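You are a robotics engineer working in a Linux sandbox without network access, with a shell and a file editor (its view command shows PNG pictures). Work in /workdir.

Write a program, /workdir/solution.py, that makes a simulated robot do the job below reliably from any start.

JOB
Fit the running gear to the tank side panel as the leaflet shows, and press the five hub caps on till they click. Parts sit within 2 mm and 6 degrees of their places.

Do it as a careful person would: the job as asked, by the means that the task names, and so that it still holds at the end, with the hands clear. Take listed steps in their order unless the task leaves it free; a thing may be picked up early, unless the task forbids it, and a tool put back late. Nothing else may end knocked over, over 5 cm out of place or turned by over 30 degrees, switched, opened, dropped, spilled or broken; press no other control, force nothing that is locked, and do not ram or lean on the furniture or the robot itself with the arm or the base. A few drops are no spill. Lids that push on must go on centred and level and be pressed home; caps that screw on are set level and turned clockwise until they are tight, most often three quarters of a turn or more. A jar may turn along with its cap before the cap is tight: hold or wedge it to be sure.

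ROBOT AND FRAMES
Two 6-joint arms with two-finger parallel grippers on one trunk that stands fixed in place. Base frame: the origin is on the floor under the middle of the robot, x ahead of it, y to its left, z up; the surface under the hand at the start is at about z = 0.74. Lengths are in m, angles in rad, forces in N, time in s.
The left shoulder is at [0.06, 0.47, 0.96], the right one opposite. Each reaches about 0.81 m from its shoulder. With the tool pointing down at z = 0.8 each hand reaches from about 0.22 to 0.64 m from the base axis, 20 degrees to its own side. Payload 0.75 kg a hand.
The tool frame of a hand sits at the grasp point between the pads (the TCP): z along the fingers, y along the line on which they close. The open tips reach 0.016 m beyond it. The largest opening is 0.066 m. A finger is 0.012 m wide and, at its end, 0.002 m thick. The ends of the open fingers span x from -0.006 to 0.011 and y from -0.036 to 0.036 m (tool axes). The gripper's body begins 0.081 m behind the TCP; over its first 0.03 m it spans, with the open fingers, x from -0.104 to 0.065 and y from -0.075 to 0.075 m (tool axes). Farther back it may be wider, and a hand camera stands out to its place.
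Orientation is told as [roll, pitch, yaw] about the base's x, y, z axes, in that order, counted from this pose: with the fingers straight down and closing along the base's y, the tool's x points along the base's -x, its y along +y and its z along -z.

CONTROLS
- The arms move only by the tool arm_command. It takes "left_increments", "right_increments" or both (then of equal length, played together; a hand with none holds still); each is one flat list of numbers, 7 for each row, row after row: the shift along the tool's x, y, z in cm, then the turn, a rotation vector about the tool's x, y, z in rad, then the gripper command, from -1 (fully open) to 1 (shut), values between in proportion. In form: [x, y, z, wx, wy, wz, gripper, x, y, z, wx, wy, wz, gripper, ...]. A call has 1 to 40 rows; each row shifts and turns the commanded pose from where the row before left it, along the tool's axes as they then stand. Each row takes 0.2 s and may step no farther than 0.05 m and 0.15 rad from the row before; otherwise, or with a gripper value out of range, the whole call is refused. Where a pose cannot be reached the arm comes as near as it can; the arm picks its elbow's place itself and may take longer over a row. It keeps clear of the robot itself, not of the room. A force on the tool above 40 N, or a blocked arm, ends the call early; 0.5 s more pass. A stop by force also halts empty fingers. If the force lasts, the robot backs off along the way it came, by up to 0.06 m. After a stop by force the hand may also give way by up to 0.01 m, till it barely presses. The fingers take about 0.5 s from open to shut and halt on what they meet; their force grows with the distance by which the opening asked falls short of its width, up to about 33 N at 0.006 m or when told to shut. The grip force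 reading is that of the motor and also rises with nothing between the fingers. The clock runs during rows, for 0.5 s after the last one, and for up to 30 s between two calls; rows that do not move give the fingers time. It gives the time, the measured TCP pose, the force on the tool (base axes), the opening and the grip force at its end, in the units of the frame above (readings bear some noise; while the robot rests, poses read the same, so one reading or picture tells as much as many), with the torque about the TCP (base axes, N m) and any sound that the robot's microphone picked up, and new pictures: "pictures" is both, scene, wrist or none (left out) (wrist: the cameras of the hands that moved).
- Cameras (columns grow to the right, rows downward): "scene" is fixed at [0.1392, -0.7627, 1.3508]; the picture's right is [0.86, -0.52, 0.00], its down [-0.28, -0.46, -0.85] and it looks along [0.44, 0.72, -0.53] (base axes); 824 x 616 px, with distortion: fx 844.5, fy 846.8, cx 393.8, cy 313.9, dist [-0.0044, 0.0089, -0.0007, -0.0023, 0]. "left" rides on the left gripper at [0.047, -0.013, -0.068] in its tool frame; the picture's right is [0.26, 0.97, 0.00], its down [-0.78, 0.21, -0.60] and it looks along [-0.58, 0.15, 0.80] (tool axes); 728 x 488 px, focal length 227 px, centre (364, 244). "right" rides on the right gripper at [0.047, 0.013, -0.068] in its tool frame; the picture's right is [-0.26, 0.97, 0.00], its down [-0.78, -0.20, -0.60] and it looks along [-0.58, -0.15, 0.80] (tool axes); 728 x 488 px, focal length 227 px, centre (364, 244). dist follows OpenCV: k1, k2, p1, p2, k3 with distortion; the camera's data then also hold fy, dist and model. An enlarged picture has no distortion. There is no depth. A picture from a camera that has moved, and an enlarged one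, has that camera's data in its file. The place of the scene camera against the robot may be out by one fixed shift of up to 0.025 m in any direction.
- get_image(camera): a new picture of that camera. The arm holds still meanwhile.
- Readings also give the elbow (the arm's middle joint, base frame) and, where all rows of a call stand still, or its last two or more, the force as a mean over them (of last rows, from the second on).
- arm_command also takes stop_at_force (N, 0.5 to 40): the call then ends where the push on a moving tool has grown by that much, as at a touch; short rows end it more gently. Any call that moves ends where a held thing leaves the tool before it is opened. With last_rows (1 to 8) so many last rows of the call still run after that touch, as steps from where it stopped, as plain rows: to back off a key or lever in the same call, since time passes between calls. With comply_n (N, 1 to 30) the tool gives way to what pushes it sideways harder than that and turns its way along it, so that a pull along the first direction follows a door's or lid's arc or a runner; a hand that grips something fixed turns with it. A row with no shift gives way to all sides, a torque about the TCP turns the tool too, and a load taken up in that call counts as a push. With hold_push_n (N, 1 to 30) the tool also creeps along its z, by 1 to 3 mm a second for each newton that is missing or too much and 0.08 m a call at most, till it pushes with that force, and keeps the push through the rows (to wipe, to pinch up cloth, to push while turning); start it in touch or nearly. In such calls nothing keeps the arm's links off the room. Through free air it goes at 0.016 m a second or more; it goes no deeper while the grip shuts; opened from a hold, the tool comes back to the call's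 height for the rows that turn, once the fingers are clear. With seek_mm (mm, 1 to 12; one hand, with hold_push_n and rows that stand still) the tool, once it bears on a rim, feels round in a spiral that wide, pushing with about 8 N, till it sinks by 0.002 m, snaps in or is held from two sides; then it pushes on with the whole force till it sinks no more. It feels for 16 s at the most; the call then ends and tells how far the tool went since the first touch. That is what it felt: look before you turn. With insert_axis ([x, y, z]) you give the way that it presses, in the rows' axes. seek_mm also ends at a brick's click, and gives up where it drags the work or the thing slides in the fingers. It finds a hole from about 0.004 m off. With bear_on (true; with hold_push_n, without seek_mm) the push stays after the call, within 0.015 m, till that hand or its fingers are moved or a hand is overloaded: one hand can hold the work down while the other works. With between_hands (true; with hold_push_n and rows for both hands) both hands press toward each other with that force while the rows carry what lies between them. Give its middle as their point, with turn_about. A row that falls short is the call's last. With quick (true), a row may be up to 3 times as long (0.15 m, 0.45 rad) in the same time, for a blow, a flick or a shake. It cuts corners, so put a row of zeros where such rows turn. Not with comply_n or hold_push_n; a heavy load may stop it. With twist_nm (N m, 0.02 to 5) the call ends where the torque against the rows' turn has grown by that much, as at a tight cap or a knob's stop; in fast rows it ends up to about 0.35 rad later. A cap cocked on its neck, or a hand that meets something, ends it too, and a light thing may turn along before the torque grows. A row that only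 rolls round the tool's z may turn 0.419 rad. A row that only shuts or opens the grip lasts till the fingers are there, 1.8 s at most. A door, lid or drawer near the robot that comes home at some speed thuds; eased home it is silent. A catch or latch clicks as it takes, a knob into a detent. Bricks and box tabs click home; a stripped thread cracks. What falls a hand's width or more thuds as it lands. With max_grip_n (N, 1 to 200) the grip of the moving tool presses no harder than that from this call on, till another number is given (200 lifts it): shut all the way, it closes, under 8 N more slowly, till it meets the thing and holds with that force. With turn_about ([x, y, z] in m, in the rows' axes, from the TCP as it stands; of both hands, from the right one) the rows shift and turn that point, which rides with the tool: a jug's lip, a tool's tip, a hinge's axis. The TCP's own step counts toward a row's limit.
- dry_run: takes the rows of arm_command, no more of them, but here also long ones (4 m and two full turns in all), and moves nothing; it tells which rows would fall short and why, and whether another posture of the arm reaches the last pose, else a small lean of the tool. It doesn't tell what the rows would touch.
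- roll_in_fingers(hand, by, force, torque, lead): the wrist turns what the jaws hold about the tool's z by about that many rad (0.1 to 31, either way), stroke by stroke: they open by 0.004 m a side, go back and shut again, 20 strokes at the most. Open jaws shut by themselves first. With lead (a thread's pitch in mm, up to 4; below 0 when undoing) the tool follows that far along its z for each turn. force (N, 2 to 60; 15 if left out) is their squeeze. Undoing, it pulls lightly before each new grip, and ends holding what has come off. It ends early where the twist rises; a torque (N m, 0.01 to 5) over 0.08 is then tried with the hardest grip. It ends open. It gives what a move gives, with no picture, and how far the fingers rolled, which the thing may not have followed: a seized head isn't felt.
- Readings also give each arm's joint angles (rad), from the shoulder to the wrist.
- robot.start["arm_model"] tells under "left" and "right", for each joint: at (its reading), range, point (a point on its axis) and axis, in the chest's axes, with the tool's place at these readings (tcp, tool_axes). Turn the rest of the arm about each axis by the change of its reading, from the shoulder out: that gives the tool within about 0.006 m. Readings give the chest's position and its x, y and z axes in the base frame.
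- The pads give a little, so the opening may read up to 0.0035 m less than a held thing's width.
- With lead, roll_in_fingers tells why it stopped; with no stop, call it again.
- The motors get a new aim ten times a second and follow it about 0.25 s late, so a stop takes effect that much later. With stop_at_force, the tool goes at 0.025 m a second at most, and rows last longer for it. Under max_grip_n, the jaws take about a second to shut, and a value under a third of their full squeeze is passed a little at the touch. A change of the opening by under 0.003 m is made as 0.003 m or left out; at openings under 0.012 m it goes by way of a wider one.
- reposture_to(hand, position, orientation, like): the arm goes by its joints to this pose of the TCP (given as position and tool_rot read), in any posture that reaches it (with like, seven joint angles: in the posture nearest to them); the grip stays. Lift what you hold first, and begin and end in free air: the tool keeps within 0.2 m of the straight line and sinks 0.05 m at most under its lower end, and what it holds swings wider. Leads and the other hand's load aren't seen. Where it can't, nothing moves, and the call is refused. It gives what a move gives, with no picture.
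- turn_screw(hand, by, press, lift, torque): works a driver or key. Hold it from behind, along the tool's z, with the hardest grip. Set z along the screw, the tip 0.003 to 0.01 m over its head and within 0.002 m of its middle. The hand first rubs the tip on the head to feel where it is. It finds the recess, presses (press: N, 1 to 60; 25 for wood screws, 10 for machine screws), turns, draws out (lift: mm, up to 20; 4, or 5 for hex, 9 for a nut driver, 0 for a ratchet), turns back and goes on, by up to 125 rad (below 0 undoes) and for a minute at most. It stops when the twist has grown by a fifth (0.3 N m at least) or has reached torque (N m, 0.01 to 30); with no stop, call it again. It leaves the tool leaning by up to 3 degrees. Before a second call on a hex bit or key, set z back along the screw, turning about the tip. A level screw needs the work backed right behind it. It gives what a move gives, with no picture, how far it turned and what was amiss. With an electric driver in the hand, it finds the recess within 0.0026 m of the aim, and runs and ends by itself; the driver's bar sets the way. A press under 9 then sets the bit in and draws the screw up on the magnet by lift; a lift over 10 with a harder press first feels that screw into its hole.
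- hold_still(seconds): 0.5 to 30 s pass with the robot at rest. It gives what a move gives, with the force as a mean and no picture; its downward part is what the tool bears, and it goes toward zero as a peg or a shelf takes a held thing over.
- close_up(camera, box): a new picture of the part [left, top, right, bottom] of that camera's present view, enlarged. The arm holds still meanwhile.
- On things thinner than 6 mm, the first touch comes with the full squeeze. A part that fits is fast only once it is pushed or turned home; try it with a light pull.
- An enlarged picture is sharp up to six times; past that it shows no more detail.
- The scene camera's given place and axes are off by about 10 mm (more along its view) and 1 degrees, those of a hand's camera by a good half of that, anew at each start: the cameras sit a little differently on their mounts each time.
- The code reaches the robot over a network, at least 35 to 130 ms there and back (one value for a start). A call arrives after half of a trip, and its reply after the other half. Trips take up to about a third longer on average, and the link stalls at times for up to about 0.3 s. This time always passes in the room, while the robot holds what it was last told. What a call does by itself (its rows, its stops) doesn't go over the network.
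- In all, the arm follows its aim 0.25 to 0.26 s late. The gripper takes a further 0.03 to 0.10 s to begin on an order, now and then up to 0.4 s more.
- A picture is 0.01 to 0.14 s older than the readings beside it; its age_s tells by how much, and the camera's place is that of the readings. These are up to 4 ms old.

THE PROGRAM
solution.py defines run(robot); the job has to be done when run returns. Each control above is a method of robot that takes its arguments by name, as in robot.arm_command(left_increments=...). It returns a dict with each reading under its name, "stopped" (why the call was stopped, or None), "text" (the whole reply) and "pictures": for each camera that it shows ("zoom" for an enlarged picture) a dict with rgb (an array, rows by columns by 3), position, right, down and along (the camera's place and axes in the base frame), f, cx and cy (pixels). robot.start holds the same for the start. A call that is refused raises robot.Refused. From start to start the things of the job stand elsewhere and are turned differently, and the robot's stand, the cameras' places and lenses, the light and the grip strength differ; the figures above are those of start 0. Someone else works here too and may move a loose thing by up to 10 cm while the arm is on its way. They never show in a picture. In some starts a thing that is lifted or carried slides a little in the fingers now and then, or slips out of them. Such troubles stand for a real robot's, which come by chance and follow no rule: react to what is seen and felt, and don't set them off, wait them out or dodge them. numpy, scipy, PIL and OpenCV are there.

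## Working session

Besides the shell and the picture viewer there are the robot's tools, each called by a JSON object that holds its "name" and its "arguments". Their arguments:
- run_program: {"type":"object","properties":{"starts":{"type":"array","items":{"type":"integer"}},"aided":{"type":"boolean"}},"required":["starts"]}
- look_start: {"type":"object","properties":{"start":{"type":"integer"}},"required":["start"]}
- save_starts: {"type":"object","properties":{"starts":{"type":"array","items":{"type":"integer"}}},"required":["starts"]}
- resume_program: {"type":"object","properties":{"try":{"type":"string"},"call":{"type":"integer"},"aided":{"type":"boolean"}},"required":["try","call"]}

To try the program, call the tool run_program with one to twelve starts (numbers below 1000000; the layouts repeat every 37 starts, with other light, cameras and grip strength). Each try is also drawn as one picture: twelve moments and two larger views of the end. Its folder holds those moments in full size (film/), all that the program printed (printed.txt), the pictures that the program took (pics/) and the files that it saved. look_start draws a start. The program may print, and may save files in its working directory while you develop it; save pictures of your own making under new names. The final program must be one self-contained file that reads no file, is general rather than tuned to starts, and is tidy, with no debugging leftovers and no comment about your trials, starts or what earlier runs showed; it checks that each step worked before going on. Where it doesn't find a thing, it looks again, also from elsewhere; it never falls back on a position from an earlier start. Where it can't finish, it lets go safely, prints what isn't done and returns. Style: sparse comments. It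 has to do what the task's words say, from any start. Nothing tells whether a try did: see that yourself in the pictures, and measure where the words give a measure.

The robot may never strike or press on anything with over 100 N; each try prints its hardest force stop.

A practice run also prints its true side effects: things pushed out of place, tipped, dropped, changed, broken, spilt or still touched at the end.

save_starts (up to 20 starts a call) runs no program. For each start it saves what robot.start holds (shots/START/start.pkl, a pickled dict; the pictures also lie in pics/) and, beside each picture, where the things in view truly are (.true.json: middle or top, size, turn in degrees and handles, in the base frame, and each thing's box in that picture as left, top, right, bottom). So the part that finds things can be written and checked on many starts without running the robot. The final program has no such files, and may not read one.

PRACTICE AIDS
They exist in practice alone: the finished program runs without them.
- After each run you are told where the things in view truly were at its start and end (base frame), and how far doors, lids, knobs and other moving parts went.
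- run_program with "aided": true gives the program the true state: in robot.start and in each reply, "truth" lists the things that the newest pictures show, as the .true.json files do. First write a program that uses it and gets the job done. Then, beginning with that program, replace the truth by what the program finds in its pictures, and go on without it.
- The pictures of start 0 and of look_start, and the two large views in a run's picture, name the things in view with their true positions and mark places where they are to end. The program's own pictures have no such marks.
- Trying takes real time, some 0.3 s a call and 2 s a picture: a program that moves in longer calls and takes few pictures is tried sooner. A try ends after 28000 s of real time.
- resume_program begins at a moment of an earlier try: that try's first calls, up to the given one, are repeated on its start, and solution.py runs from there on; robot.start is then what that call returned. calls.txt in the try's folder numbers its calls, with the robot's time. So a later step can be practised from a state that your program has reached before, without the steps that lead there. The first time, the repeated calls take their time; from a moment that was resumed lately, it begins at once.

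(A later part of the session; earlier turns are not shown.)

View /tmp/m.png

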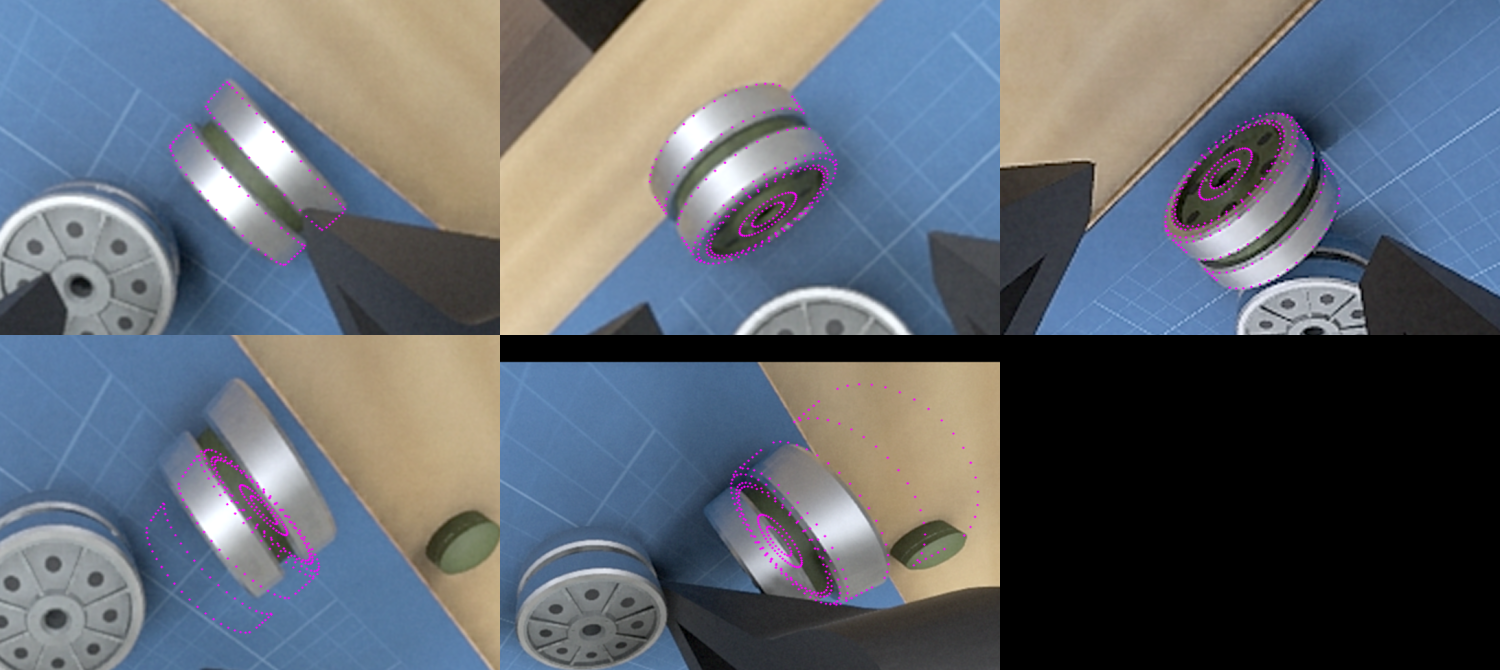

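```bash
cd /workdir/dev; ls; wc -l src/*; cat build.sh; cat src/a_core.py src/b_grid.py
```

```text
base.py
build.sh
cat.sh
collect1.py
collect2.py
collect3.py
ev.py
fit.py
kin.py
lay.py
ld.py
lint.py
mont.py
mounts.pkl
sh.py
solution_014.py
src
src_bak1
sub.py
t1.py
t10.py
t11.py
t12.py
t13.py
t14.py
t15.py
t16.py
t16b.py
t16c.py
t17.py
t18.py
t19.py
t2.py
t20.py
t21.py
t22.py
t23.py
t24.py
t25.py
t3.py
t30.py
t31.py
t32.py
t33.py
t34.py
t35.py
t36.py
t4.py
t40.py
t41.py
t42.py
t43.py
t44.py
t45.py
t46.py
t5.py
t6.py
t7.py
t8.py
t9.py
tab.py
views.pkl
vis.py
   156 src/a_core.py
   188 src/b_grid.py
   230 src/c_shapes.py
   185 src/d_find.py
   207 src/e_arm.py
   270 src/f_bench.py
   251 src/g_hands.py
   339 src/h_job.py
     8 src/x_main.py
    14 src/x_probe.py
    34 src/x_test1.py
    50 src/x_test2.py
    56 src/x_test3.py
    22 src/z_dev.py
  2010 total
#!/bin/bash
# dev build: build.sh main.py  (keeps #D lines);  final build: build.sh final
cd /workdir/dev/src
if [ "$1" = final ]; then cat [a-h]_*.py | grep -v '#D$' > /workdir/solution.py
else cat [a-h]_*.py z_dev.py "$@" > /workdir/solution.py; fi
"""Fits the running gear to the tank side panel and presses the hub caps on.

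Everything is reckoned in the frame of the cutting mat, whose grid tells the hand cameras where they are.
"""
import collections
import functools
import itertools

import cv2
import numpy as np
from scipy import ndimage
from scipy.spatial.transform import Rotation

MM = 1e-3
UP = np.array([0.0, 0.0, 1.0])
TABLE_HEIGHT = 0.74
BOARD_THICKNESS = 0.008
BOARD_HALF = np.array([0.15, 0.40])
MAJOR, MINOR = 0.05, 0.01
MAT_COLOUR = np.array([66.0, 97, 133])


class Setback(Exception):
    """A step did not work out; it may be tried again. The place tells where a part was last known to be."""

    def __init__(self, why, place=None):
        super().__init__(why)
        self.place = place


class Snag(Setback):
    """A part has caught on its pin, which may have shifted the panel."""


class Defeat(Exception):
    """The job cannot be finished."""


# ---------------------------------------------------------------- geometry

def norm(v):
    return np.linalg.norm(v, axis=-1)


def unit(v):
    return v / np.maximum(norm(v), 1e-12)[..., None]


def expm(v):
    return Rotation.from_rotvec(v).as_matrix()


def logm(R):
    return Rotation.from_matrix(R).as_rotvec()


def orthonormal(columns):
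    u, _, vt = np.linalg.svd(np.array(columns, float).T)
    return u @ vt


def pose(R=np.eye(3), p=(0, 0, 0)):
    T = np.zeros(np.broadcast_shapes(np.shape(R)[:-2], np.shape(p)[:-1]) + (4, 4))
    T[..., :3, :3], T[..., :3, 3], T[..., 3, 3] = R, p, 1
    return T


def turn(axis, angle):
    """Pose turned about the x, y or z axis (0, 1, 2)."""
    i, j = (axis + 1) % 3, (axis + 2) % 3
    T = np.tile(np.eye(4), np.shape(angle) + (1, 1))
    T[..., i, i] = T[..., j, j] = np.cos(angle)
    T[..., j, i] = np.sin(angle)
    T[..., i, j] = -T[..., j, i]
    return T


def apply(T, points):
    return points @ np.swapaxes(T[..., :3, :3], -1, -2) + (T[..., None, :3, 3] if T.ndim > 2 else T[:3, 3])


def shifted(T, by):
    return pose(p=by) @ T


def difference(A, B):
    """Shift and turn that lead from pose A to pose B."""
    return np.concatenate([B[..., :3, 3] - A[..., :3, 3], logm(B[..., :3, :3] @ np.swapaxes(A[..., :3, :3], -1, -2))], -1)


def swing(a, b):
    """Smallest rotation that takes direction a to direction b."""
    across = np.cross(a, b)
    return expm(unit(across + [1e-12, 0, 0]) * np.arctan2(norm(across), a @ b))


def angle_between(a, b):
    return np.arccos(np.clip((a * b).sum(-1), -1, 1))


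def leaning(azimuth, lean):
    """Tool pointing down, its fingers leaning out toward the azimuth."""
    return turn(2, azimuth) @ turn(1, np.pi - np.asarray(lean))


class Chain:
    """Waist, shoulder, elbow and a spherical wrist; all angles are zero with the arm straight up."""
    USED = [0, 1, 3, 4, 5, 6]
    AXES = [2, 1, 1, 2, 1, 2]

    def __init__(self, model, chest):
        points = np.array(model['point'])[self.USED] + chest
        tcp = pose(orthonormal(model['tool_axes']), np.array(model['tcp']) + chest)
        self.shoulder = points[1]
        self.links = norm(np.diff([points[1], points[2], points[4], tcp[:3, 3]], axis=0))
        home = self.solve(tcp)
        self.sign = np.sign((self.joints(home)[2] * np.array(model['axis'])[self.USED]).sum(1))
        self.zero = home - self.sign * np.array(model['at'])[self.USED]

    def from_readings(self, angles):
        return self.zero + self.sign * np.array(angles)[self.USED]

    def joints(self, q):
        """Tool pose, and each joint's place and axis."""
        upper, fore, hand = self.links
        T, places, axes = pose(p=self.shoulder), [], []
        for j, (axis, link) in enumerate(zip(self.AXES, (0, upper, fore, 0, 0, hand))):
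            T = T @ turn(axis, q[..., j])
            places.append(T[..., :3, 3])
            axes.append(T[..., :3, axis])
            T = T @ pose(p=(0, 0, link))
        return T, np.stack(places, -2), np.stack(axes, -2)

    def tool(self, q):
        return self.joints(q)[0]

    def solve(self, T):
        upper, fore, hand = self.links
        w = T[..., :3, 3] - hand * T[..., :3, 2] - self.shoulder
        waist = np.arctan2(w[..., 1], w[..., 0])
        elbow = np.arccos(np.clip(((w * w).sum(-1) - upper ** 2 - fore ** 2) / (2 * upper * fore), -1, 1))
        lift = np.arctan2(norm(w[..., :2]), w[..., 2]) - np.arctan2(fore * np.sin(elbow), upper + fore * np.cos(elbow))
        M = turn(1, -lift - elbow) @ turn(2, -waist) @ T
        return np.stack([waist, lift, elbow, np.arctan2(M[..., 1, 2], M[..., 0, 2]),
                         np.arccos(np.clip(M[..., 2, 2], -1, 1)), np.arctan2(M[..., 2, 1], -M[..., 2, 0])], -1)

    def torques(self, q, point, force):
        _, places, axes = self.joints(q)
        return (np.cross(point[..., None, :] - places, force) * axes).sum(-1)

    def load(self, q):
        """How much of the arm's own weight bears on each joint."""
        T, places, _ = self.joints(q)
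        ends = [places[..., 1, :], places[..., 2, :], places[..., 4, :], T[..., :3, 3]]
        return sum(self.torques(q, (a + b) / 2, -UP) * (np.arange(6) < count)
                   for a, b, count in zip(ends, ends[1:], (2, 3, 6)))


# ---------------------------------------------------------------- cameras and the mat's grid

class View:
    """A picture with the pose of its camera."""

    def __init__(self, picture, T, white=None):
        self.rgb, self.f, self.T = picture['rgb'], picture['f'], T
        self.centre = np.array([picture['cx'], picture['cy']]) - 0.5
        self.size = np.array(self.rgb.shape[1::-1])
        self.fixed = False
        self.hidden = np.pad(np.zeros(self.size[::-1] - 8, np.uint8), 4, constant_values=255)
        self.smooth = cv2.GaussianBlur(self.rgb.astype(np.float32), (0, 0), 0.8)
        self.blurred = {}
        if white is None:
            mat = self.smooth[blue_mask(self.rgb)]
            white = np.median(mat, 0) if len(mat) > 500 else MAT_COLOUR
        self.white = white

    @property
    def eye(self):
        return self.T[:3, 3]

    def depth(self, points):
        return (points - self.eye) @ self.T[:3, 2]

    def pixels(self, points):
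        q = (points - self.eye) @ self.T[:3, :3]
        return q[..., :2] / np.maximum(q[..., 2:], 1e-4) * self.f + self.centre

    def rays(self, uv):
        return np.concatenate([(uv - self.centre) / self.f, np.ones(uv.shape[:-1] + (1,))], -1)

    def shows(self, uv):
        return sample(self.hidden, uv, 255) == 0

    def hues(self):
        """Redness, blueness and brightness, with the mat for a white card."""
        red, green, blue = np.moveaxis(np.log((self.smooth + 4) / np.float32(self.white + 4)), -1, 0)
        return red - green, blue - green, green

    def tones(self, sigma):
        """The blurred picture on a log scale; a fourth channel tells how olive green it is."""
        if sigma not in self.blurred:
            warm, cool, _ = self.hues
            olive = np.clip((-0.38 - cool) / 0.2, 0, 1) * np.clip((0.48 - warm) / 0.12, 0, 1)
            tones = cv2.GaussianBlur(np.dstack([self.rgb, olive]), (0, 0), sigma)
            tones[..., :3] = np.log(tones[..., :3] + 20)
            self.blurred[sigma] = tones
        return self.blurred[sigma]


def sample(image, uv, outside=0):
    flat = np.clip(uv, -1e4, 1e4).astype(np.float32).reshape(-1, uv.shape[-2], 2)
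    values = cv2.remap(image, flat, None, cv2.INTER_LINEAR, borderValue=(outside,) * 4)
    return values.reshape(uv.shape[:-1] + image.shape[2:])


def blue_mask(rgb):
    r, g, b = cv2.split(cv2.GaussianBlur(rgb, (0, 0), 1.2).astype(np.float32))
    return (b > 1.25 * r + 6) & (b > 1.08 * g) & (g > 1.12 * r) & (b > 45)


def grid_marks(view):
    """Points on the mat's light lines: their rays, the planes through their lines, and their strengths."""
    mat = cv2.morphologyEx(blue_mask(view.rgb).astype(np.uint8), cv2.MORPH_CLOSE, np.ones((3, 3), np.uint8))
    mat = cv2.erode(mat, np.ones((9, 9), np.uint8), borderValue=0) > 0
    grey = np.log(view.rgb.astype(np.float32) @ np.float32([0.5, 0.4, 0.1]) + 8)
    gx, gy, xx, xy, yy = (ndimage.gaussian_filter(grey, 1.2, order=order)
                          for order in ((0, 1), (1, 0), (0, 2), (1, 1), (2, 0)))
    power = np.maximum(np.hypot((xx - yy) / 2, xy) - (xx + yy) / 2, 0) * mat
    angle = np.arctan2(cv2.GaussianBlur(-2 * power * xy, (0, 0), 3), cv2.GaussianBlur(power * (yy - xx), (0, 0), 3)) / 2
    nx, ny = np.cos(angle), np.sin(angle)
    bend = -(xx * nx * nx + 2 * xy * nx * ny + yy * ny * ny)
    offset = (gx * nx + gy * ny) / np.maximum(bend, 1e-6)
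    y, x = np.nonzero(mat & (bend > 0.003) & (np.abs(offset) * np.maximum(np.abs(nx), np.abs(ny)) <= 0.55))
    if len(x) < 150:
        return None
    best = np.argsort(-bend[y, x])[:7000]
    at = y[best], x[best]
    rays = view.rays(np.c_[at[1] + nx[at] * offset[at], at[0] + ny[at] * offset[at]])
    planes = unit(np.cross(rays, np.c_[-ny[at], nx[at], 0 * nx[at]]))
    return rays, planes, np.minimum(bend[at] / np.percentile(bend[at], 90), 1.3)


def sort_marks(marks, R):
    """Keeps the marks that run along a grid direction and tells the axis that each lies across."""
    rays, planes, strength = marks
    tilt = np.abs(planes @ R.T)[:, :2]
    good = (tilt.min(1) < 0.12) & (unit(rays) @ R[2] < -0.2)
    return rays[good], tilt.argmax(1)[good], strength[good]


def level_on_grid(marks, R):
    _, planes, strength = marks
    for scale in (0.15, 0.1, 0.07, 0.05, 0.04, 0.03, 0.03, 0.02, 0.02):
        normals = planes @ R.T
        along = np.eye(3)[np.abs(normals[:, :2]).argmin(1)]
        error, J = (normals * along).sum(1), np.cross(normals, along)
        JW = J.T * (strength / (1 + (error / scale) ** 2)) ** 2
        R = expm(-np.linalg.solve(JW @ J + 1e-3 * np.eye(3), JW @ error)) @ R
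    return R


def place_on_grid(marks, R, guess):
    """The camera's place that suits the grid's spacing and lies nearest to the guess."""
    rays, across, strength = sort_marks(marks, R)
    d = rays @ R.T
    slope = d[np.arange(len(d)), across] / -d[:, 2]
    weight = strength ** 2 / (1 + (norm(d[:, :2]) / d[:, 2] / 2) ** 4)
    step = MAJOR / 100
    comb = sum(share * np.exp(-0.5 * (off_line(np.arange(100) * step, period) / max(0.8 * MM, 0.006 * guess[2])) ** 2)
               for period, share in ((MAJOR, 1), (MINOR, 0.3)))
    comb = np.conj(np.fft.rfft(comb - comb.mean()))
    best = (-np.inf, guess)
    for height in np.arange(max(guess[2] - 0.03, 0.015), guess[2] + 0.03, 0.003 * guess[2]):
        score, place = 0, np.r_[guess[:2], height]
        for axis in (0, 1):
            mine = across == axis
            counts = np.bincount(np.rint((guess[axis] + height * slope[mine]) / step).astype(int) % 100, weight[mine], 100)
            match = np.fft.irfft(np.fft.rfft(counts) * comb, 100)
            score += match.max() / np.sqrt(counts.sum() + 1e-9)
            place[axis] -= off_line(match.argmax() * step, MAJOR)
        best = max(best, (score, place), key=lambda pair: pair[0])
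    return best[1]


def off_line(x, period):
    return (x + period / 2) % period - period / 2


def fit_grid(marks, f, guess, sure=False):
    """Refines a camera pose; gives None unless the marks then lie on the grid.

    The strongest marks have to lie on its major lines, unless the guess is sure to be nearer than half a small square.
    """
    rays, across, strength = sort_marks(marks, guess[:3, :3])
    if min((across == 0).sum(), (across == 1).sum()) < 40:
        return None
    rows, T = np.arange(len(rays)), guess
    prior = np.diag(np.repeat([0.05 / MM, 10.0], 3) ** 2)
    coarse = [(MINOR if sure else MAJOR, scale) for scale in (6, 4, 3, 2, 1.5, 1)]
    for period, scale in coarse + [(MINOR, scale) for scale in (1, 0.7, 0.5, 0.4, 0.4)]:
        d = rays @ T[:3, :3].T
        reach = -T[2, 3] / d[:, 2]
        G = np.eye(3)[across]
        G[:, 2] = -d[rows, across] / d[:, 2]
        pixel = norm((G @ T[:3, :3])[:, :2]) * reach / f
        error = off_line((T[:3, 3] + d * reach[:, None])[rows, across], period) / pixel
        J = np.c_[G, np.cross(d, G) * reach[:, None]] / pixel[:, None]
        JW = J.T * (strength ** (2 if period == MAJOR else 1) / (1 + (error / scale) ** 2) ** 2 * (period / pixel > 4 * scale))
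        step = -np.linalg.solve(JW @ J + prior, JW @ error + prior @ difference(guess, T))
        T = pose(expm(step[3:]) @ T[:3, :3], T[:3, 3] + step[:3])
    near = np.abs(error) < 0.8
    line = np.rint((T[:3, 3] + d * reach[:, None])[rows, across] / MINOR) % 5
    for axis in (0, 1):
        mine = across == axis
        weights = [strength[mine & near & (line == i)] for i in range(5)]
        astray = not sure and np.argmax([w.sum() / (len(w) + 10) for w in weights])
        if astray or np.average(near[mine], weights=strength[mine] ** 2) < 0.85:
            return None
    return T


def localise(view, doubt):
    """Corrects the view's pose by the grid; the doubt is how far off its place may be."""
    marks, guess = grid_marks(view), view.T
    if marks is None:
        return

    def attempts():
        yield fit_grid(marks, view.f, guess)
        if doubt < MINOR:
            yield fit_grid(marks, view.f, guess, sure=True)
        yield fit_grid(marks, view.f, pose(guess[:3, :3], place_on_grid(marks, guess[:3, :3], guess[:3, 3])))
        for nudge in [(0, 0, 0), (0, 0, 0.12), (0, 0, -0.12), *itertools.product((0.08, -0.08), (0.08, -0.08), (0,))]:
            R = level_on_grid(marks, expm(nudge) @ guess[:3, :3])
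            yield fit_grid(marks, view.f, pose(R, place_on_grid(marks, R, guess[:3, 3])))

    for T in attempts():
        if T is None:
            continue
        T[:2, 3] = guess[:2, 3] + off_line(T[:2, 3] - guess[:2, 3], MAJOR)
        if norm(T[:3, 3] - guess[:3, 3]) < doubt and norm(difference(guess, T)[3:]) < 0.02 + 6 * doubt:
            view.T, view.fixed = T, True
            return
```

```bash
cd /workdir/dev; cat src/c_shapes.py src/d_find.py
```

```text
# ---------------------------------------------------------------- shapes, and fitting them to edges in pictures

class Round:
    """A body of revolution, in mm.

    Each ring is (radius, height, slopes of the two faces that meet there, weight). A wall is given by the radius and
    height at its two ends. Walls, and rings of negative weight, show only where they form the silhouette.
    """

    def __init__(self, name, radius, height, rings, walls):
        self.name, self.radius, self.height = name, radius * MM, height * MM
        samples = []
        for r, z, low, high, weight in rings:
            count = 48 if r > 5 else 24
            samples += [(r * MM, z * MM, np.radians(low), np.radians(high), (i + 0.5) * 2 * np.pi / count, 0, weight)
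                        for i in range(count)]
        for (r0, z0, r1, z1), side in itertools.product(walls, (1, -1)):
            slope = np.arctan2(r0 - r1, z1 - z0)
            count = 2 * int(np.clip(np.hypot(r1 - r0, z1 - z0) / 2, 2, 8))
            samples += [(r * MM, z * MM, slope, slope, 0, side, 1) for r, z in np.linspace((r0, z0), (r1, z1), count + 2)[1:-1]]
        *self.samples, weights = np.array(samples).T
        self.weights, self.crease = np.abs(weights), weights > 0

    def outline(self, foot, axis, eye):
        """Edge points, their directions and whether they show, for many poses at once."""
        r, z, low, high, angle, side = self.samples
        rise = ((eye - foot) * axis).sum(1, keepdims=True)
        out = eye - foot - rise * axis + 1e-9
        far = norm(out)[:, None]
        axes = np.stack([out / far, np.cross(axis, out / far), axis], 1)
        grazing = (r - np.tan(low * np.abs(side)) * (rise - z)) / far
        angle = np.where(side == 0, angle, side * np.arccos(np.clip(grazing, -1, 1)))
        cos, sin = np.cos(angle), np.sin(angle)
        lower, upper = (np.cos(s) * (far * cos - r) + np.sin(s) * (rise - z) for s in (low, high))
        shown = (lower * upper < 0) | (self.crease & (lower > 0.15 * np.hypot(far, rise)))
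        points = foot[:, None] + np.stack([r * cos, r * sin, z + 0 * cos], -1) @ axes
        along = np.where((side == 0)[:, None], np.stack([-sin, cos, 0 * cos], -1),
                         np.stack([-np.sin(low) * cos, -np.sin(low) * sin, np.cos(low) + 0 * cos], -1)) @ axes
        return points, along, np.where(side == 0, shown, np.abs(grazing) < 0.9)


def wheel(name, radius, height, face, groove):
    rings = [(r, height, 90, 90, 1) for r in (4.5, 8.0, *face, radius - 0.75)]
    rings += [(radius, height - 0.8, 0, 45, 1), (radius, 0.8, 0, 0, 0.5)] + [(radius, z, 0, 0, 0.5) for z in groove]
    return Round(name, radius, height, rings, [(radius, 0.8, radius, groove[0]), (radius, groove[1], radius, height - 0.8)])


COVER = Round('final drive cover', 17, 10, [(4.5, 10, 90, 90, 1), (16.85, 9.85, 0, 90, 1), (17, 0.3, 0, 0, 1)], [(17, 0.3, 17, 9.7)])
DRIVE = wheel('drive wheel', 20, 20, (16.0, 17.0), (7.4, 12.6))
IDLER = wheel('idler wheel', 15.5, 20, (12.5,), (7.4, 12.6))
RUBBER = wheel('rubber-tyred wheel', 26, 22, (20.5, 21.5), (8.2, 13.8))
STEEL = wheel('steel-rimmed wheel', 25, 22, (21.6, 22.7), (8.2, 13.8))
CAP = Round('hub cap', 8, 12.4,
            [(8, 9.4, 0, 44, 1), (6.1, 11.4, 44, 76, -1), (8, 6.6, 0, 0, 0.3), (7.9, 0.2, -90, 0, 1), (2.5, 0, -90, -90, 1)],
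            [(8, 0.2, 8, 9.4), (8, 9.4, 6.1, 11.4), (6.1, 11.4, 2, 12.4)])
AXLE = Round('axle', 3, 37, [(3, 31.2, 0, 90, 1), (2, 36, 0, 45, 0.5), (1, 37, 45, 90, 1)], [(3, 10, 3, 31), (2, 32, 2, 36)])
DRIVE_PIN = Round('drive pin', 3, 34, [(2.8, 33.5, 0, 60, 1)], [(3, 6, 3, 33)])
IDLER_PIN = Round('idler pin', 3, 32, [(2.8, 31.5, 0, 60, 1), (8, 11, 0, 90, 0.5)], [(3, 12, 3, 31)])


class Part:
    def __init__(self, kind, foot, axis=UP):
        self.kind, self.foot, self.axis = kind, np.array(foot, float), np.array(axis, float)

    @property
    def middle(self):
        return self.foot + self.axis * self.kind.height / 2

    @property
    def top(self):
        return self.foot + self.axis * self.kind.height

    @property
    def tilt(self):
        return angle_between(self.axis, UP)

    @property
    def lowest(self):
        return self.middle[2] - self.kind.height / 2 * abs(self.axis[2]) - self.kind.radius * np.sin(self.tilt)

    def moved(self, T):
        return Part(self.kind, apply(T, self.foot), T[:3, :3] @ self.axis)

    def raised(self, by):
        return Part(self.kind, self.foot + by * UP, self.axis)

    def rim(self):
        angle = np.arange(16) * np.pi / 8
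        ring = self.foot + self.kind.radius * np.c_[np.cos(angle), np.sin(angle), 0 * angle] @ swing(UP, self.axis).T
        return np.r_[ring, ring + self.kind.height * self.axis]

    def distance(self, points):
        d = points - self.middle
        along = d @ self.axis
        return outside(np.sqrt(np.maximum((d * d).sum(-1) - along ** 2, 0)) - self.kind.radius,
                       np.abs(along) - self.kind.height / 2)


Fit = collections.namedtuple('Fit', 'part score share')


def outside(*gaps):
    """Distance from a solid, given how far a point lies beyond each of its faces."""
    gaps = np.array(gaps)
    return np.sqrt((np.maximum(gaps, 0) ** 2).sum(0)) + np.minimum(gaps.max(0), 0)


OPENING = 0.066
TIP = 0.016
# tool z, the finger's two sides in tool x, its thickness
FINGER = np.array([(16, -4.5, 8.5, 2), (-28, -17, 18, 22), (-46, -24, 34, 30), (-81, -22, 24, 30)]) * MM


def finger_points(opening, side, levels):
    back, front, thick = (np.interp(-levels, -FINGER[:, 0], column) for column in FINGER.T[1:])
    return np.concatenate([np.c_[x, side * (opening / 2 + y), levels]
                           for x in (back, (back + front) / 2, front) for y in (0 * thick, thick)])


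def hand_points(opening, camera):
    """Points on a hand, and the room that each should have."""
    levels = np.array([16, 10, 3, -5, -15, -26, -38, -50, -65]) * MM
    fingers = np.concatenate([finger_points(opening, side, levels) for side in (1, -1)])
    rail = list(itertools.product((-0.03, 0.03), np.linspace(-0.075, 0.075, 7), (-0.081,)))
    housing = [(x, y, z) for x, z in ((-0.118, -0.123), (-0.106, -0.097), (-0.085, -0.106), (-0.06, -0.117))
               for y in (-0.03, -0.01, 0.01, 0.03)]
    body = np.r_[rail, housing]
    points = np.r_[fingers, body, [camera, camera + (0.009, 0, -0.013), (0, 0, -0.14), (0, 0, -0.2)]]
    return points, np.r_[0.5 * MM + 0.08 * (TIP - fingers[:, 2]), np.full(len(body), 8 * MM), 0.014, 0.016, 0.05, 0.05]


def candidates(start, x):
    """Poses near a start: x holds shifts of the middle, then how far the axis tips about y and toward y."""
    forward = unit(np.cross(start.axis, (1e-4, 1, 0)))
    axis = unit(start.axis + x[:, 3:] @ np.array([forward, np.cross(start.axis, forward)]))
    return start.middle + x[:, :3] - axis * start.kind.height / 2, axis


def traced(view, kind, foot, axis):
    points, along, facing = kind.outline(foot, axis, view.eye)
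    uv = view.pixels(points)
    return uv, unit(view.pixels(points + 1e-4 * along) - uv)[..., ::-1] * (1, -1), kind.weights * (facing & view.shows(uv))


def olive_contrast(view, uv, sigma):
    """How much greener it is inside than outside the convex hull of each set of points."""
    outward = turn(2, np.arange(48) * np.pi / 24)[:, :2, 0].astype(np.float32)
    corners = np.take_along_axis(uv, (outward @ np.swapaxes(np.float32(uv), 1, 2)).argmax(2)[..., None], 1)
    sides = np.roll(corners, -1, 1) - corners
    middle, step = corners + sides / 2, sigma * unit(sides)[..., ::-1] * (1, -1)
    inside, beyond = (sample(view.tones(sigma), middle + way * step)[..., 3] for way in (-1, 1))
    length = norm(sides) * view.shows(middle)
    return ((inside - beyond) * length).sum(1) / np.maximum(length.sum(1), 0.5 * norm(sides).sum(1))


def edge_score(views, kind, foot, axis, blur):
    """How well each pose's outline lies on edges. The caps are dark, so their colour has to help."""
    total = 0
    for view in views:
        sigma = 2 ** (np.rint(2 * np.log2(max(blur * view.f / view.depth(foot[0]), 0.7))) / 2)
        uv, normal, weight = traced(view, kind, foot, axis)
        step = sample(view.tones(sigma), uv + sigma * normal) - sample(view.tones(sigma), uv - sigma * normal)
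        step = norm((step[..., :3] * (weight > 0)[..., None]).reshape(len(foot), -1, 2, 3).mean(2))
        total = total + ((step / (step + 0.35) - 0.2) * weight.reshape(len(foot), -1, 2).mean(2)).sum(1) / kind.weights.sum()
        if kind is CAP:
            total = total + 0.15 * olive_contrast(view, uv, sigma)
    return total


def search(views, start, doubt, rng):
    """Finds the pose whose outline lies best on edges, narrowing a cloud of guesses."""
    mean, cover = np.zeros(5), np.diag(doubt ** 2)
    for blur in np.array([1.0, 1.0, 0.7, 0.7, 0.5, 0.5, 0.35, 0.35, 0.25]) * MM:
        x = np.r_[mean[None], mean + rng.standard_normal((149, 5)) @ np.linalg.cholesky(cover).T]
        score = edge_score(views, start.kind, *candidates(start, x), blur) - 0.002 * ((x / doubt) ** 2).sum(1)
        best = x[np.argsort(-score)[:16]]
        mean, cover = best[:6].mean(0), 0.25 * cover + 1.1 * np.cov(best.T)
    return mean


def polish(views, start, doubt, x):
    """Pulls the outline onto the nearest edges; also tells what share of it has found one."""
    offsets = np.arange(-6, 6.1, 0.5)
    nudge = np.array([1e-5, 1e-5, 1e-5, 1e-3, 1e-3])
    for window in (2.5, 2.0, 1.5, 1.2, 1.0):
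        A, b, found, seen = np.diag(doubt ** -2.0), -x / doubt ** 2, 0, 1e-9
        for view in views:
            uv, normal, weight = traced(view, start.kind, *candidates(start, x + np.r_[np.zeros((1, 5)), np.diag(nudge)]))
            n, weight = normal[0], weight[0]
            line = uv[0, :, None] + offsets[:, None] * n[:, None]
            colours = sum(sample(view.smooth, line + aside * n[:, None, ::-1] * (1, -1)) for aside in (-1.5, 0, 1.5)) / 3
            slope = norm(colours[:, 2:] - colours[:, :-2])
            rows = np.arange(len(slope))
            peaks = (slope[:, 1:-1] >= slope[:, :-2]) & (slope[:, 1:-1] > slope[:, 2:])
            i = 1 + np.argmax(peaks * np.sqrt(slope[:, 1:-1]) * np.exp(-0.5 * (offsets[2:-2] / window) ** 2), 1)
            before, peak, after = slope[rows, i - 1], slope[rows, i], slope[rows, i + 1]
            error = offsets[i + 1] + 0.25 * (after - before) / np.maximum(2 * peak - before - after, 1e-3)
            firm = peak ** 2 / (peak ** 2 + 9) * peaks[rows, i - 1]
            J = (((uv[1:] - uv[0]) * n).sum(-1) / nudge[:, None]).T
            JW = J.T * (0.3 * weight * firm / (1 + (1.5 * error / window) ** 2) ** 2)
            A, b = A + JW @ J, b + JW @ error
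            found, seen = found + (weight * firm * (np.abs(error) < 1.2)).sum(), seen + weight.sum()
        x = x + np.linalg.solve(A, b)
    return x, found / max(seen, 0.25 * start.kind.weights.sum())


def fit(views, starts, doubt, tries=2):
    """The best pose near any of the starts, with its score and the share of its outline that the pictures bear out."""
    rng, results = np.random.default_rng(0), []
    for start in starts:
        for x in [np.zeros(5)] + [search(views, start, doubt, rng) for _ in range(tries)]:
            x, share = polish(views, start, doubt, x)
            foot, axis = candidates(start, x[None])
            score = edge_score(views, start.kind, foot, axis, 0.2 * MM)[0] - 0.002 * ((x / doubt) ** 2).sum()
            results.append(Fit(Part(start.kind, foot[0], axis[0]), score + 0.1 * share, share))
    return max(results, key=lambda result: result.score)


def doubt_of(shift, tip):
    return np.r_[np.broadcast_to(shift, 3) * MM, np.broadcast_to(tip, 2)]


def hide(view, points, margin):
    uv = view.pixels(points[view.depth(points) > 0.004])
    if len(uv) > 2:
        hull = cv2.convexHull(np.clip(uv, -2e4, 2e4).astype(np.int32))
        cv2.fillConvexPoly(view.hidden, hull, 255)
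        cv2.polylines(view.hidden, [hull], True, 255, max(1, int(2 * margin * view.f / 0.09)))


# ---------------------------------------------------------------- finding things by their colours

UNSEEN, BLUE, WOOD, GREEN, RED, GREY, DARK, OTHER = range(8)
CELL = 1.5 * MM
CHART = np.stack(np.meshgrid(np.arange(-0.24, 0.33, CELL), np.arange(-0.52, 0.52, CELL), (0.0,), indexing='ij'), -1)[:, :, 0]

# rings on each part's face: inner and outer radius in mm, their colours, the share that is expected to have them
MARKINGS = {
    RUBBER: [(6, 19, [GREEN], 0.9), (22.5, 25.5, [GREY, DARK], 0.7)],
    STEEL: [(6, 23, [GREY], 0.85), (32, 36, [BLUE, WOOD, GREEN], 0.8)],
    DRIVE: [(6, 14, [GREEN], 0.9), (17, 19.5, [GREY], 0.7), (25, 28, [BLUE, WOOD], 0.6)],
    COVER: [(6, 15, [RED], 0.9)],
    IDLER: [(6, 14, [GREEN], 0.95), (18.5, 22, [BLUE, WOOD], 0.6)],
    CAP: [(0, 6, [GREEN], 0.9), (12, 15, [BLUE, WOOD, GREY, DARK], 0.85)],
}
GREEN_WHEELS = RUBBER, DRIVE, IDLER
ON_RIM = Round('any wheel on its rim', 26, 26, [], [(26, 0, 26, 26)])
RIM_MARKINGS = {ON_RIM: [(0, 13, [GREEN, GREY, DARK, RED], 0.9), (33, 37, [BLUE, WOOD], 0.7)]}

# the side panel in its own frame, in mm: the plate's outline and the pins, from the drive end on
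PLATE = np.array([(8, 189), (20.5, 177), (20.5, -177), (8, -189), (-20.5, -150), (-20.5, 165)]) * MM
PINS = [(DRIVE_PIN, 4.5, 168.7), *((AXLE, -19.5, y) for y in (116.4, 62.3, 8.2, -56.2, -112.4)), (IDLER_PIN, 4.5, -168.7)]
# the leaflet's steps: the part, its pin, and the height of its seat
STEPS = [(COVER, 0, 4), (DRIVE, 0, 14), (IDLER, 6, 11), (RUBBER, 1, 9), (RUBBER, 5, 9), (STEEL, 4, 9), (STEEL, 2, 9), (STEEL, 3, 9),
         *((CAP, pin, 31) for pin in range(1, 6))]
SWING_ARM = np.array([(-7, 1), (1, 7), (21, -17), (13, -25)]) * MM
LEAFLET_HALF = 0.21


def colours(view):
    warm, cool, bright = view.hues
    yellowish = cool < -0.51
    rules = [(view.hidden > 0, UNSEEN), (cool < -1.05, OTHER), (warm > 0.85, RED), (cool > -0.17, BLUE),
             (yellowish & (warm < 0.42) & (view.smooth[..., 0] < 215), GREEN), (yellowish & (bright > -0.9), WOOD), (bright < -0.35, DARK)]
    return np.select(*zip(*rules), GREY).astype(np.uint8)


def colours_at(view, labels, points, reach=0.42):
    uv = np.clip(view.pixels(points), -1e4, 1e4).astype(np.float32)
    sight = view.eye - points
    clear = (view.depth(points) > 0.02) & (norm(sight) < np.minimum(reach, 2.2 * sight[..., 2]))
    return cv2.remap(labels, uv, None, cv2.INTER_NEAREST) * clear


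def evidence(views, points, wanted, reach=0.42):
    """Between -1 and 1: whether the views show this colour at the points."""
    seen = np.array([colours_at(view, colours(view), points, reach) for view in views])
    return ((2 * (seen == wanted).sum(0) - (seen != UNSEEN).sum(0)) / ((seen != UNSEEN).sum(0) + 0.3)).astype(np.float32)


def find_board(views):
    """The middle of the board, which is a crossing of major grid lines, or None if that is not plain yet."""
    points = np.stack(np.meshgrid(np.arange(0.005, 1, 0.01), np.arange(-0.895, 0.9, 0.01), (0.0,), indexing='ij'), -1)[:, :, 0]
    squares = evidence(views, points, BLUE, 0.55).reshape(20, 5, 36, 5).mean((1, 3))
    scores = cv2.matchTemplate(squares, np.ones(np.rint(2 * BOARD_HALF / MAJOR).astype(int), np.float32), cv2.TM_CCORR)
    second, best = np.sort(scores.ravel())[-2:]
    corner = np.array(np.unravel_index(scores.argmax(), scores.shape)) * MAJOR - (0, 0.9)
    say('board', corner + BOARD_HALF, best, second)  #D
    return np.r_[corner + BOARD_HALF, 0] if best > 15 and best > second + 1.5 else None


def locate(chart, patches, angles):
    """Lays a pattern of weighted polygons over the chart; gives how well and in what pose it matches best."""
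    best = (-np.inf, None)
    for angle in angles:
        corners = [polygon @ turn(2, angle)[:2, :2].T / CELL for polygon, _ in patches]
        half = np.abs(np.concatenate(corners)).max(0).astype(int) + 1
        pattern = np.zeros(2 * half + 1, np.float32)
        for polygon, (_, weight) in zip(corners, patches):
            cv2.fillPoly(pattern, [np.rint(16 * (polygon + half)[:, ::-1]).astype(np.int32)], weight, shift=4)
        scores = cv2.filter2D(chart, -1, pattern / np.abs(pattern).sum(), borderType=cv2.BORDER_CONSTANT)
        if scores.max() > best[0]:
            best = scores.max(), shifted(turn(2, angle), CHART.reshape(-1, 3)[scores.argmax()]), angle
    return best


def rectangle(x0, x1, y):
    return np.array([(x0, -y), (x1, -y), (x1, y), (x0, y)])


def find_panel(views):
    chart = evidence(views, CHART + 0.004 * UP, GREEN)
    patches = [(rectangle(-0.035, 0.035, 0.2), -1), (PLATE, 1)]
    patches += [(SWING_ARM + np.array([x, y]) * MM, -1) for kind, x, y in PINS if kind is AXLE]
    angle = locate(chart, patches, np.radians(np.arange(0, 360, 3.0)))[2]
    score, frame, _ = locate(chart, patches, angle + np.radians(np.arange(-2, 2.1, 0.25)))
    say('panel', score, frame[:3, 3] * 1e3, np.degrees(_))  #D
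    return frame if score > 0.45 else None


def find_leaflet(views):
    """The middle of the leaflet's foot, with x pointing behind it."""
    chart = evidence(views, CHART - BOARD_THICKNESS * UP, GREY) * (CHART[..., 0] > BOARD_HALF[0] - 0.03).astype(np.float32)
    patches = [(rectangle(-0.015, 0.015, LEAFLET_HALF + 0.025), -1), (rectangle(0, 0.015, LEAFLET_HALF), 1)]
    score, frame, _ = locate(chart, patches, np.radians(np.arange(-30, 30.1, 1.5)))
    say('leaflet', score, frame[:3, 3] * 1e3, np.degrees(_))  #D
    return frame if score > 0.35 else None


def floor_at(point):
    return 0.0 if np.all(np.abs(point[:2]) < BOARD_HALF) else -BOARD_THICKNESS


def spot_parts(view, markings, least):
    """The loose parts that a view seems to show, each with a score; all are taken to be upright."""
    labels, found = colours(view), []
    spread = norm(np.moveaxis(np.mgrid[-25:26, -25:26], 0, -1)) * CELL / MM
    for kind, rings in markings.items():
        face = CHART + (kind.height - 4 * MM) * UP
        chart, score = colours_at(view, labels, face), 1
        for i, (inner, outer, wanted, expected) in enumerate(rings):
            ring = np.float32((spread >= inner) & (spread <= outer))
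            shown, right = (cv2.filter2D(np.float32(mask), -1, ring / ring.sum()) for mask in (chart > 0, np.isin(chart, wanted)))
            share = right / np.maximum(shown, 0.6 if i else 0.9)
            score = score * np.minimum(share / expected, 0.9 + 0.1 * share)
        score = cv2.GaussianBlur(score, (0, 0), 1)
        for at in zip(*np.nonzero((score > least) & (score == ndimage.maximum_filter(score, 15)))):
            sight = face[at] - view.eye
            top = view.eye + sight * (floor_at(face[at]) + kind.height - 1 * MM - view.eye[2]) / sight[2]
            found.append((float(score[at]), Part(kind, np.r_[top[:2], floor_at(top)])))
    kept = []
    for score, part in sorted(found, key=lambda pair: -pair[0] - 8 * pair[1].kind.radius):
        if not any(overlap(part, other, 6 * MM) for _, other in kept):
            kept.append((score, part))
    return kept


def overlap(a, b, margin=0.0):
    return norm((a.middle - b.middle)[:2]) < max(a.kind.radius, b.kind.radius) + margin


def lying(spot, kind, eye, tilts, floor):
    """Ways in which a part may lie, tilted by these angles in degrees, so that it shows where the spot does."""
    sight, parts = spot.foot + spot.kind.height * UP - eye, []
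    for tilt in np.radians(tilts):
        for heading in np.arange(8 if np.sin(tilt) > 0.01 else 1) * np.pi / 4:
            part = Part(kind, np.zeros(3), (turn(2, heading) @ turn(1, tilt))[:3, 2])
            part = part.raised(floor - part.lowest)
            top = part.middle + kind.height / 2 * (part.axis if kind is not CAP and tilt < 1 else UP)
            parts.append(part.moved(pose(p=eye + sight * (top[2] - eye[2]) / sight[2] - top)))
    return parts


def identify(zooms, spot):
    """What truly lies at a spot that the colours have pointed out in the last of the pictures, and how."""
    kinds = GREEN_WHEELS if spot.kind in GREEN_WHEELS else [spot.kind]
    floor = min(floor_at(point) for point in spot.rim() * 1.02)
    fits = []
    for tilts in ((0, 180, 40, 90), (20, 65, 135)) if spot.kind is CAP else ((0,), (18,), (45, 90)):
        for kind in kinds:
            starts = lying(spot, kind, zooms[-1].eye, tilts, spot.foot[2] if tilts == (0,) else floor)
            fits.append(fit(zooms, starts, doubt_of((2.5, 2.5, 4), 0.15), 1 if len(starts) > 1 else 3))
            say('   ', kind.name[:6], tilts, '%.3f %.2f tilt %.0f' % (fits[-1].score, fits[-1].share, np.degrees(fits[-1].part.tilt)))  #D
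        best = max(fits, key=lambda found: found.score)
        if best.share > 0.72:
            break
    return best


def identify_on_rim(zooms, spot, kinds):
    """The wheel of one of these kinds that stands on its rim at a spot."""
    rng, eye, fits = np.random.default_rng(0), zooms[-1].eye, []
    for kind in kinds:
        middle = eye + (spot.top - eye) * (spot.foot[2] + kind.radius - eye[2]) / (spot.top - eye)[2]
        axes = turn(2, rng.uniform(0, 2 * np.pi, 5000))[:, :3, 0]
        feet = middle + rng.standard_normal((5000, 3)) * (5 * MM, 5 * MM, 0) - axes * kind.height / 2
        likely = np.argsort(-edge_score(zooms, kind, feet, axes, 1.2 * MM))[:6]
        fits.append(fit(zooms, [Part(kind, feet[i], axes[i]) for i in likely], doubt_of((2, 2, 1), 0.1), 1))
        say('   ', kind.name[:6], 'on rim %.3f %.2f' % fits[-1][1:], fits[-1].part.middle * 1e3, fits[-1].part.axis)  #D
    return max(fits, key=lambda found: found.score)


def at_rest(part):
    """Sets a part exactly upright if it is nearly so and has level ground under it.

    A wheel's two faces are alike; of one that stands on its rim, the face toward the arms counts as the top.
    """
    floor = floor_at(part.middle)
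    if part.kind not in (CAP, COVER) and part.axis @ (-1, 0.5 * np.sign(part.middle[1]), 3) < 0:
        part = Part(part.kind, part.top, -part.axis)
    if part.tilt < (0.3 if part.kind is CAP else 0.08) and abs(part.foot[2] - floor) < 2.5 * MM:
        return Part(part.kind, np.r_[part.middle[:2], floor])
    return part
```

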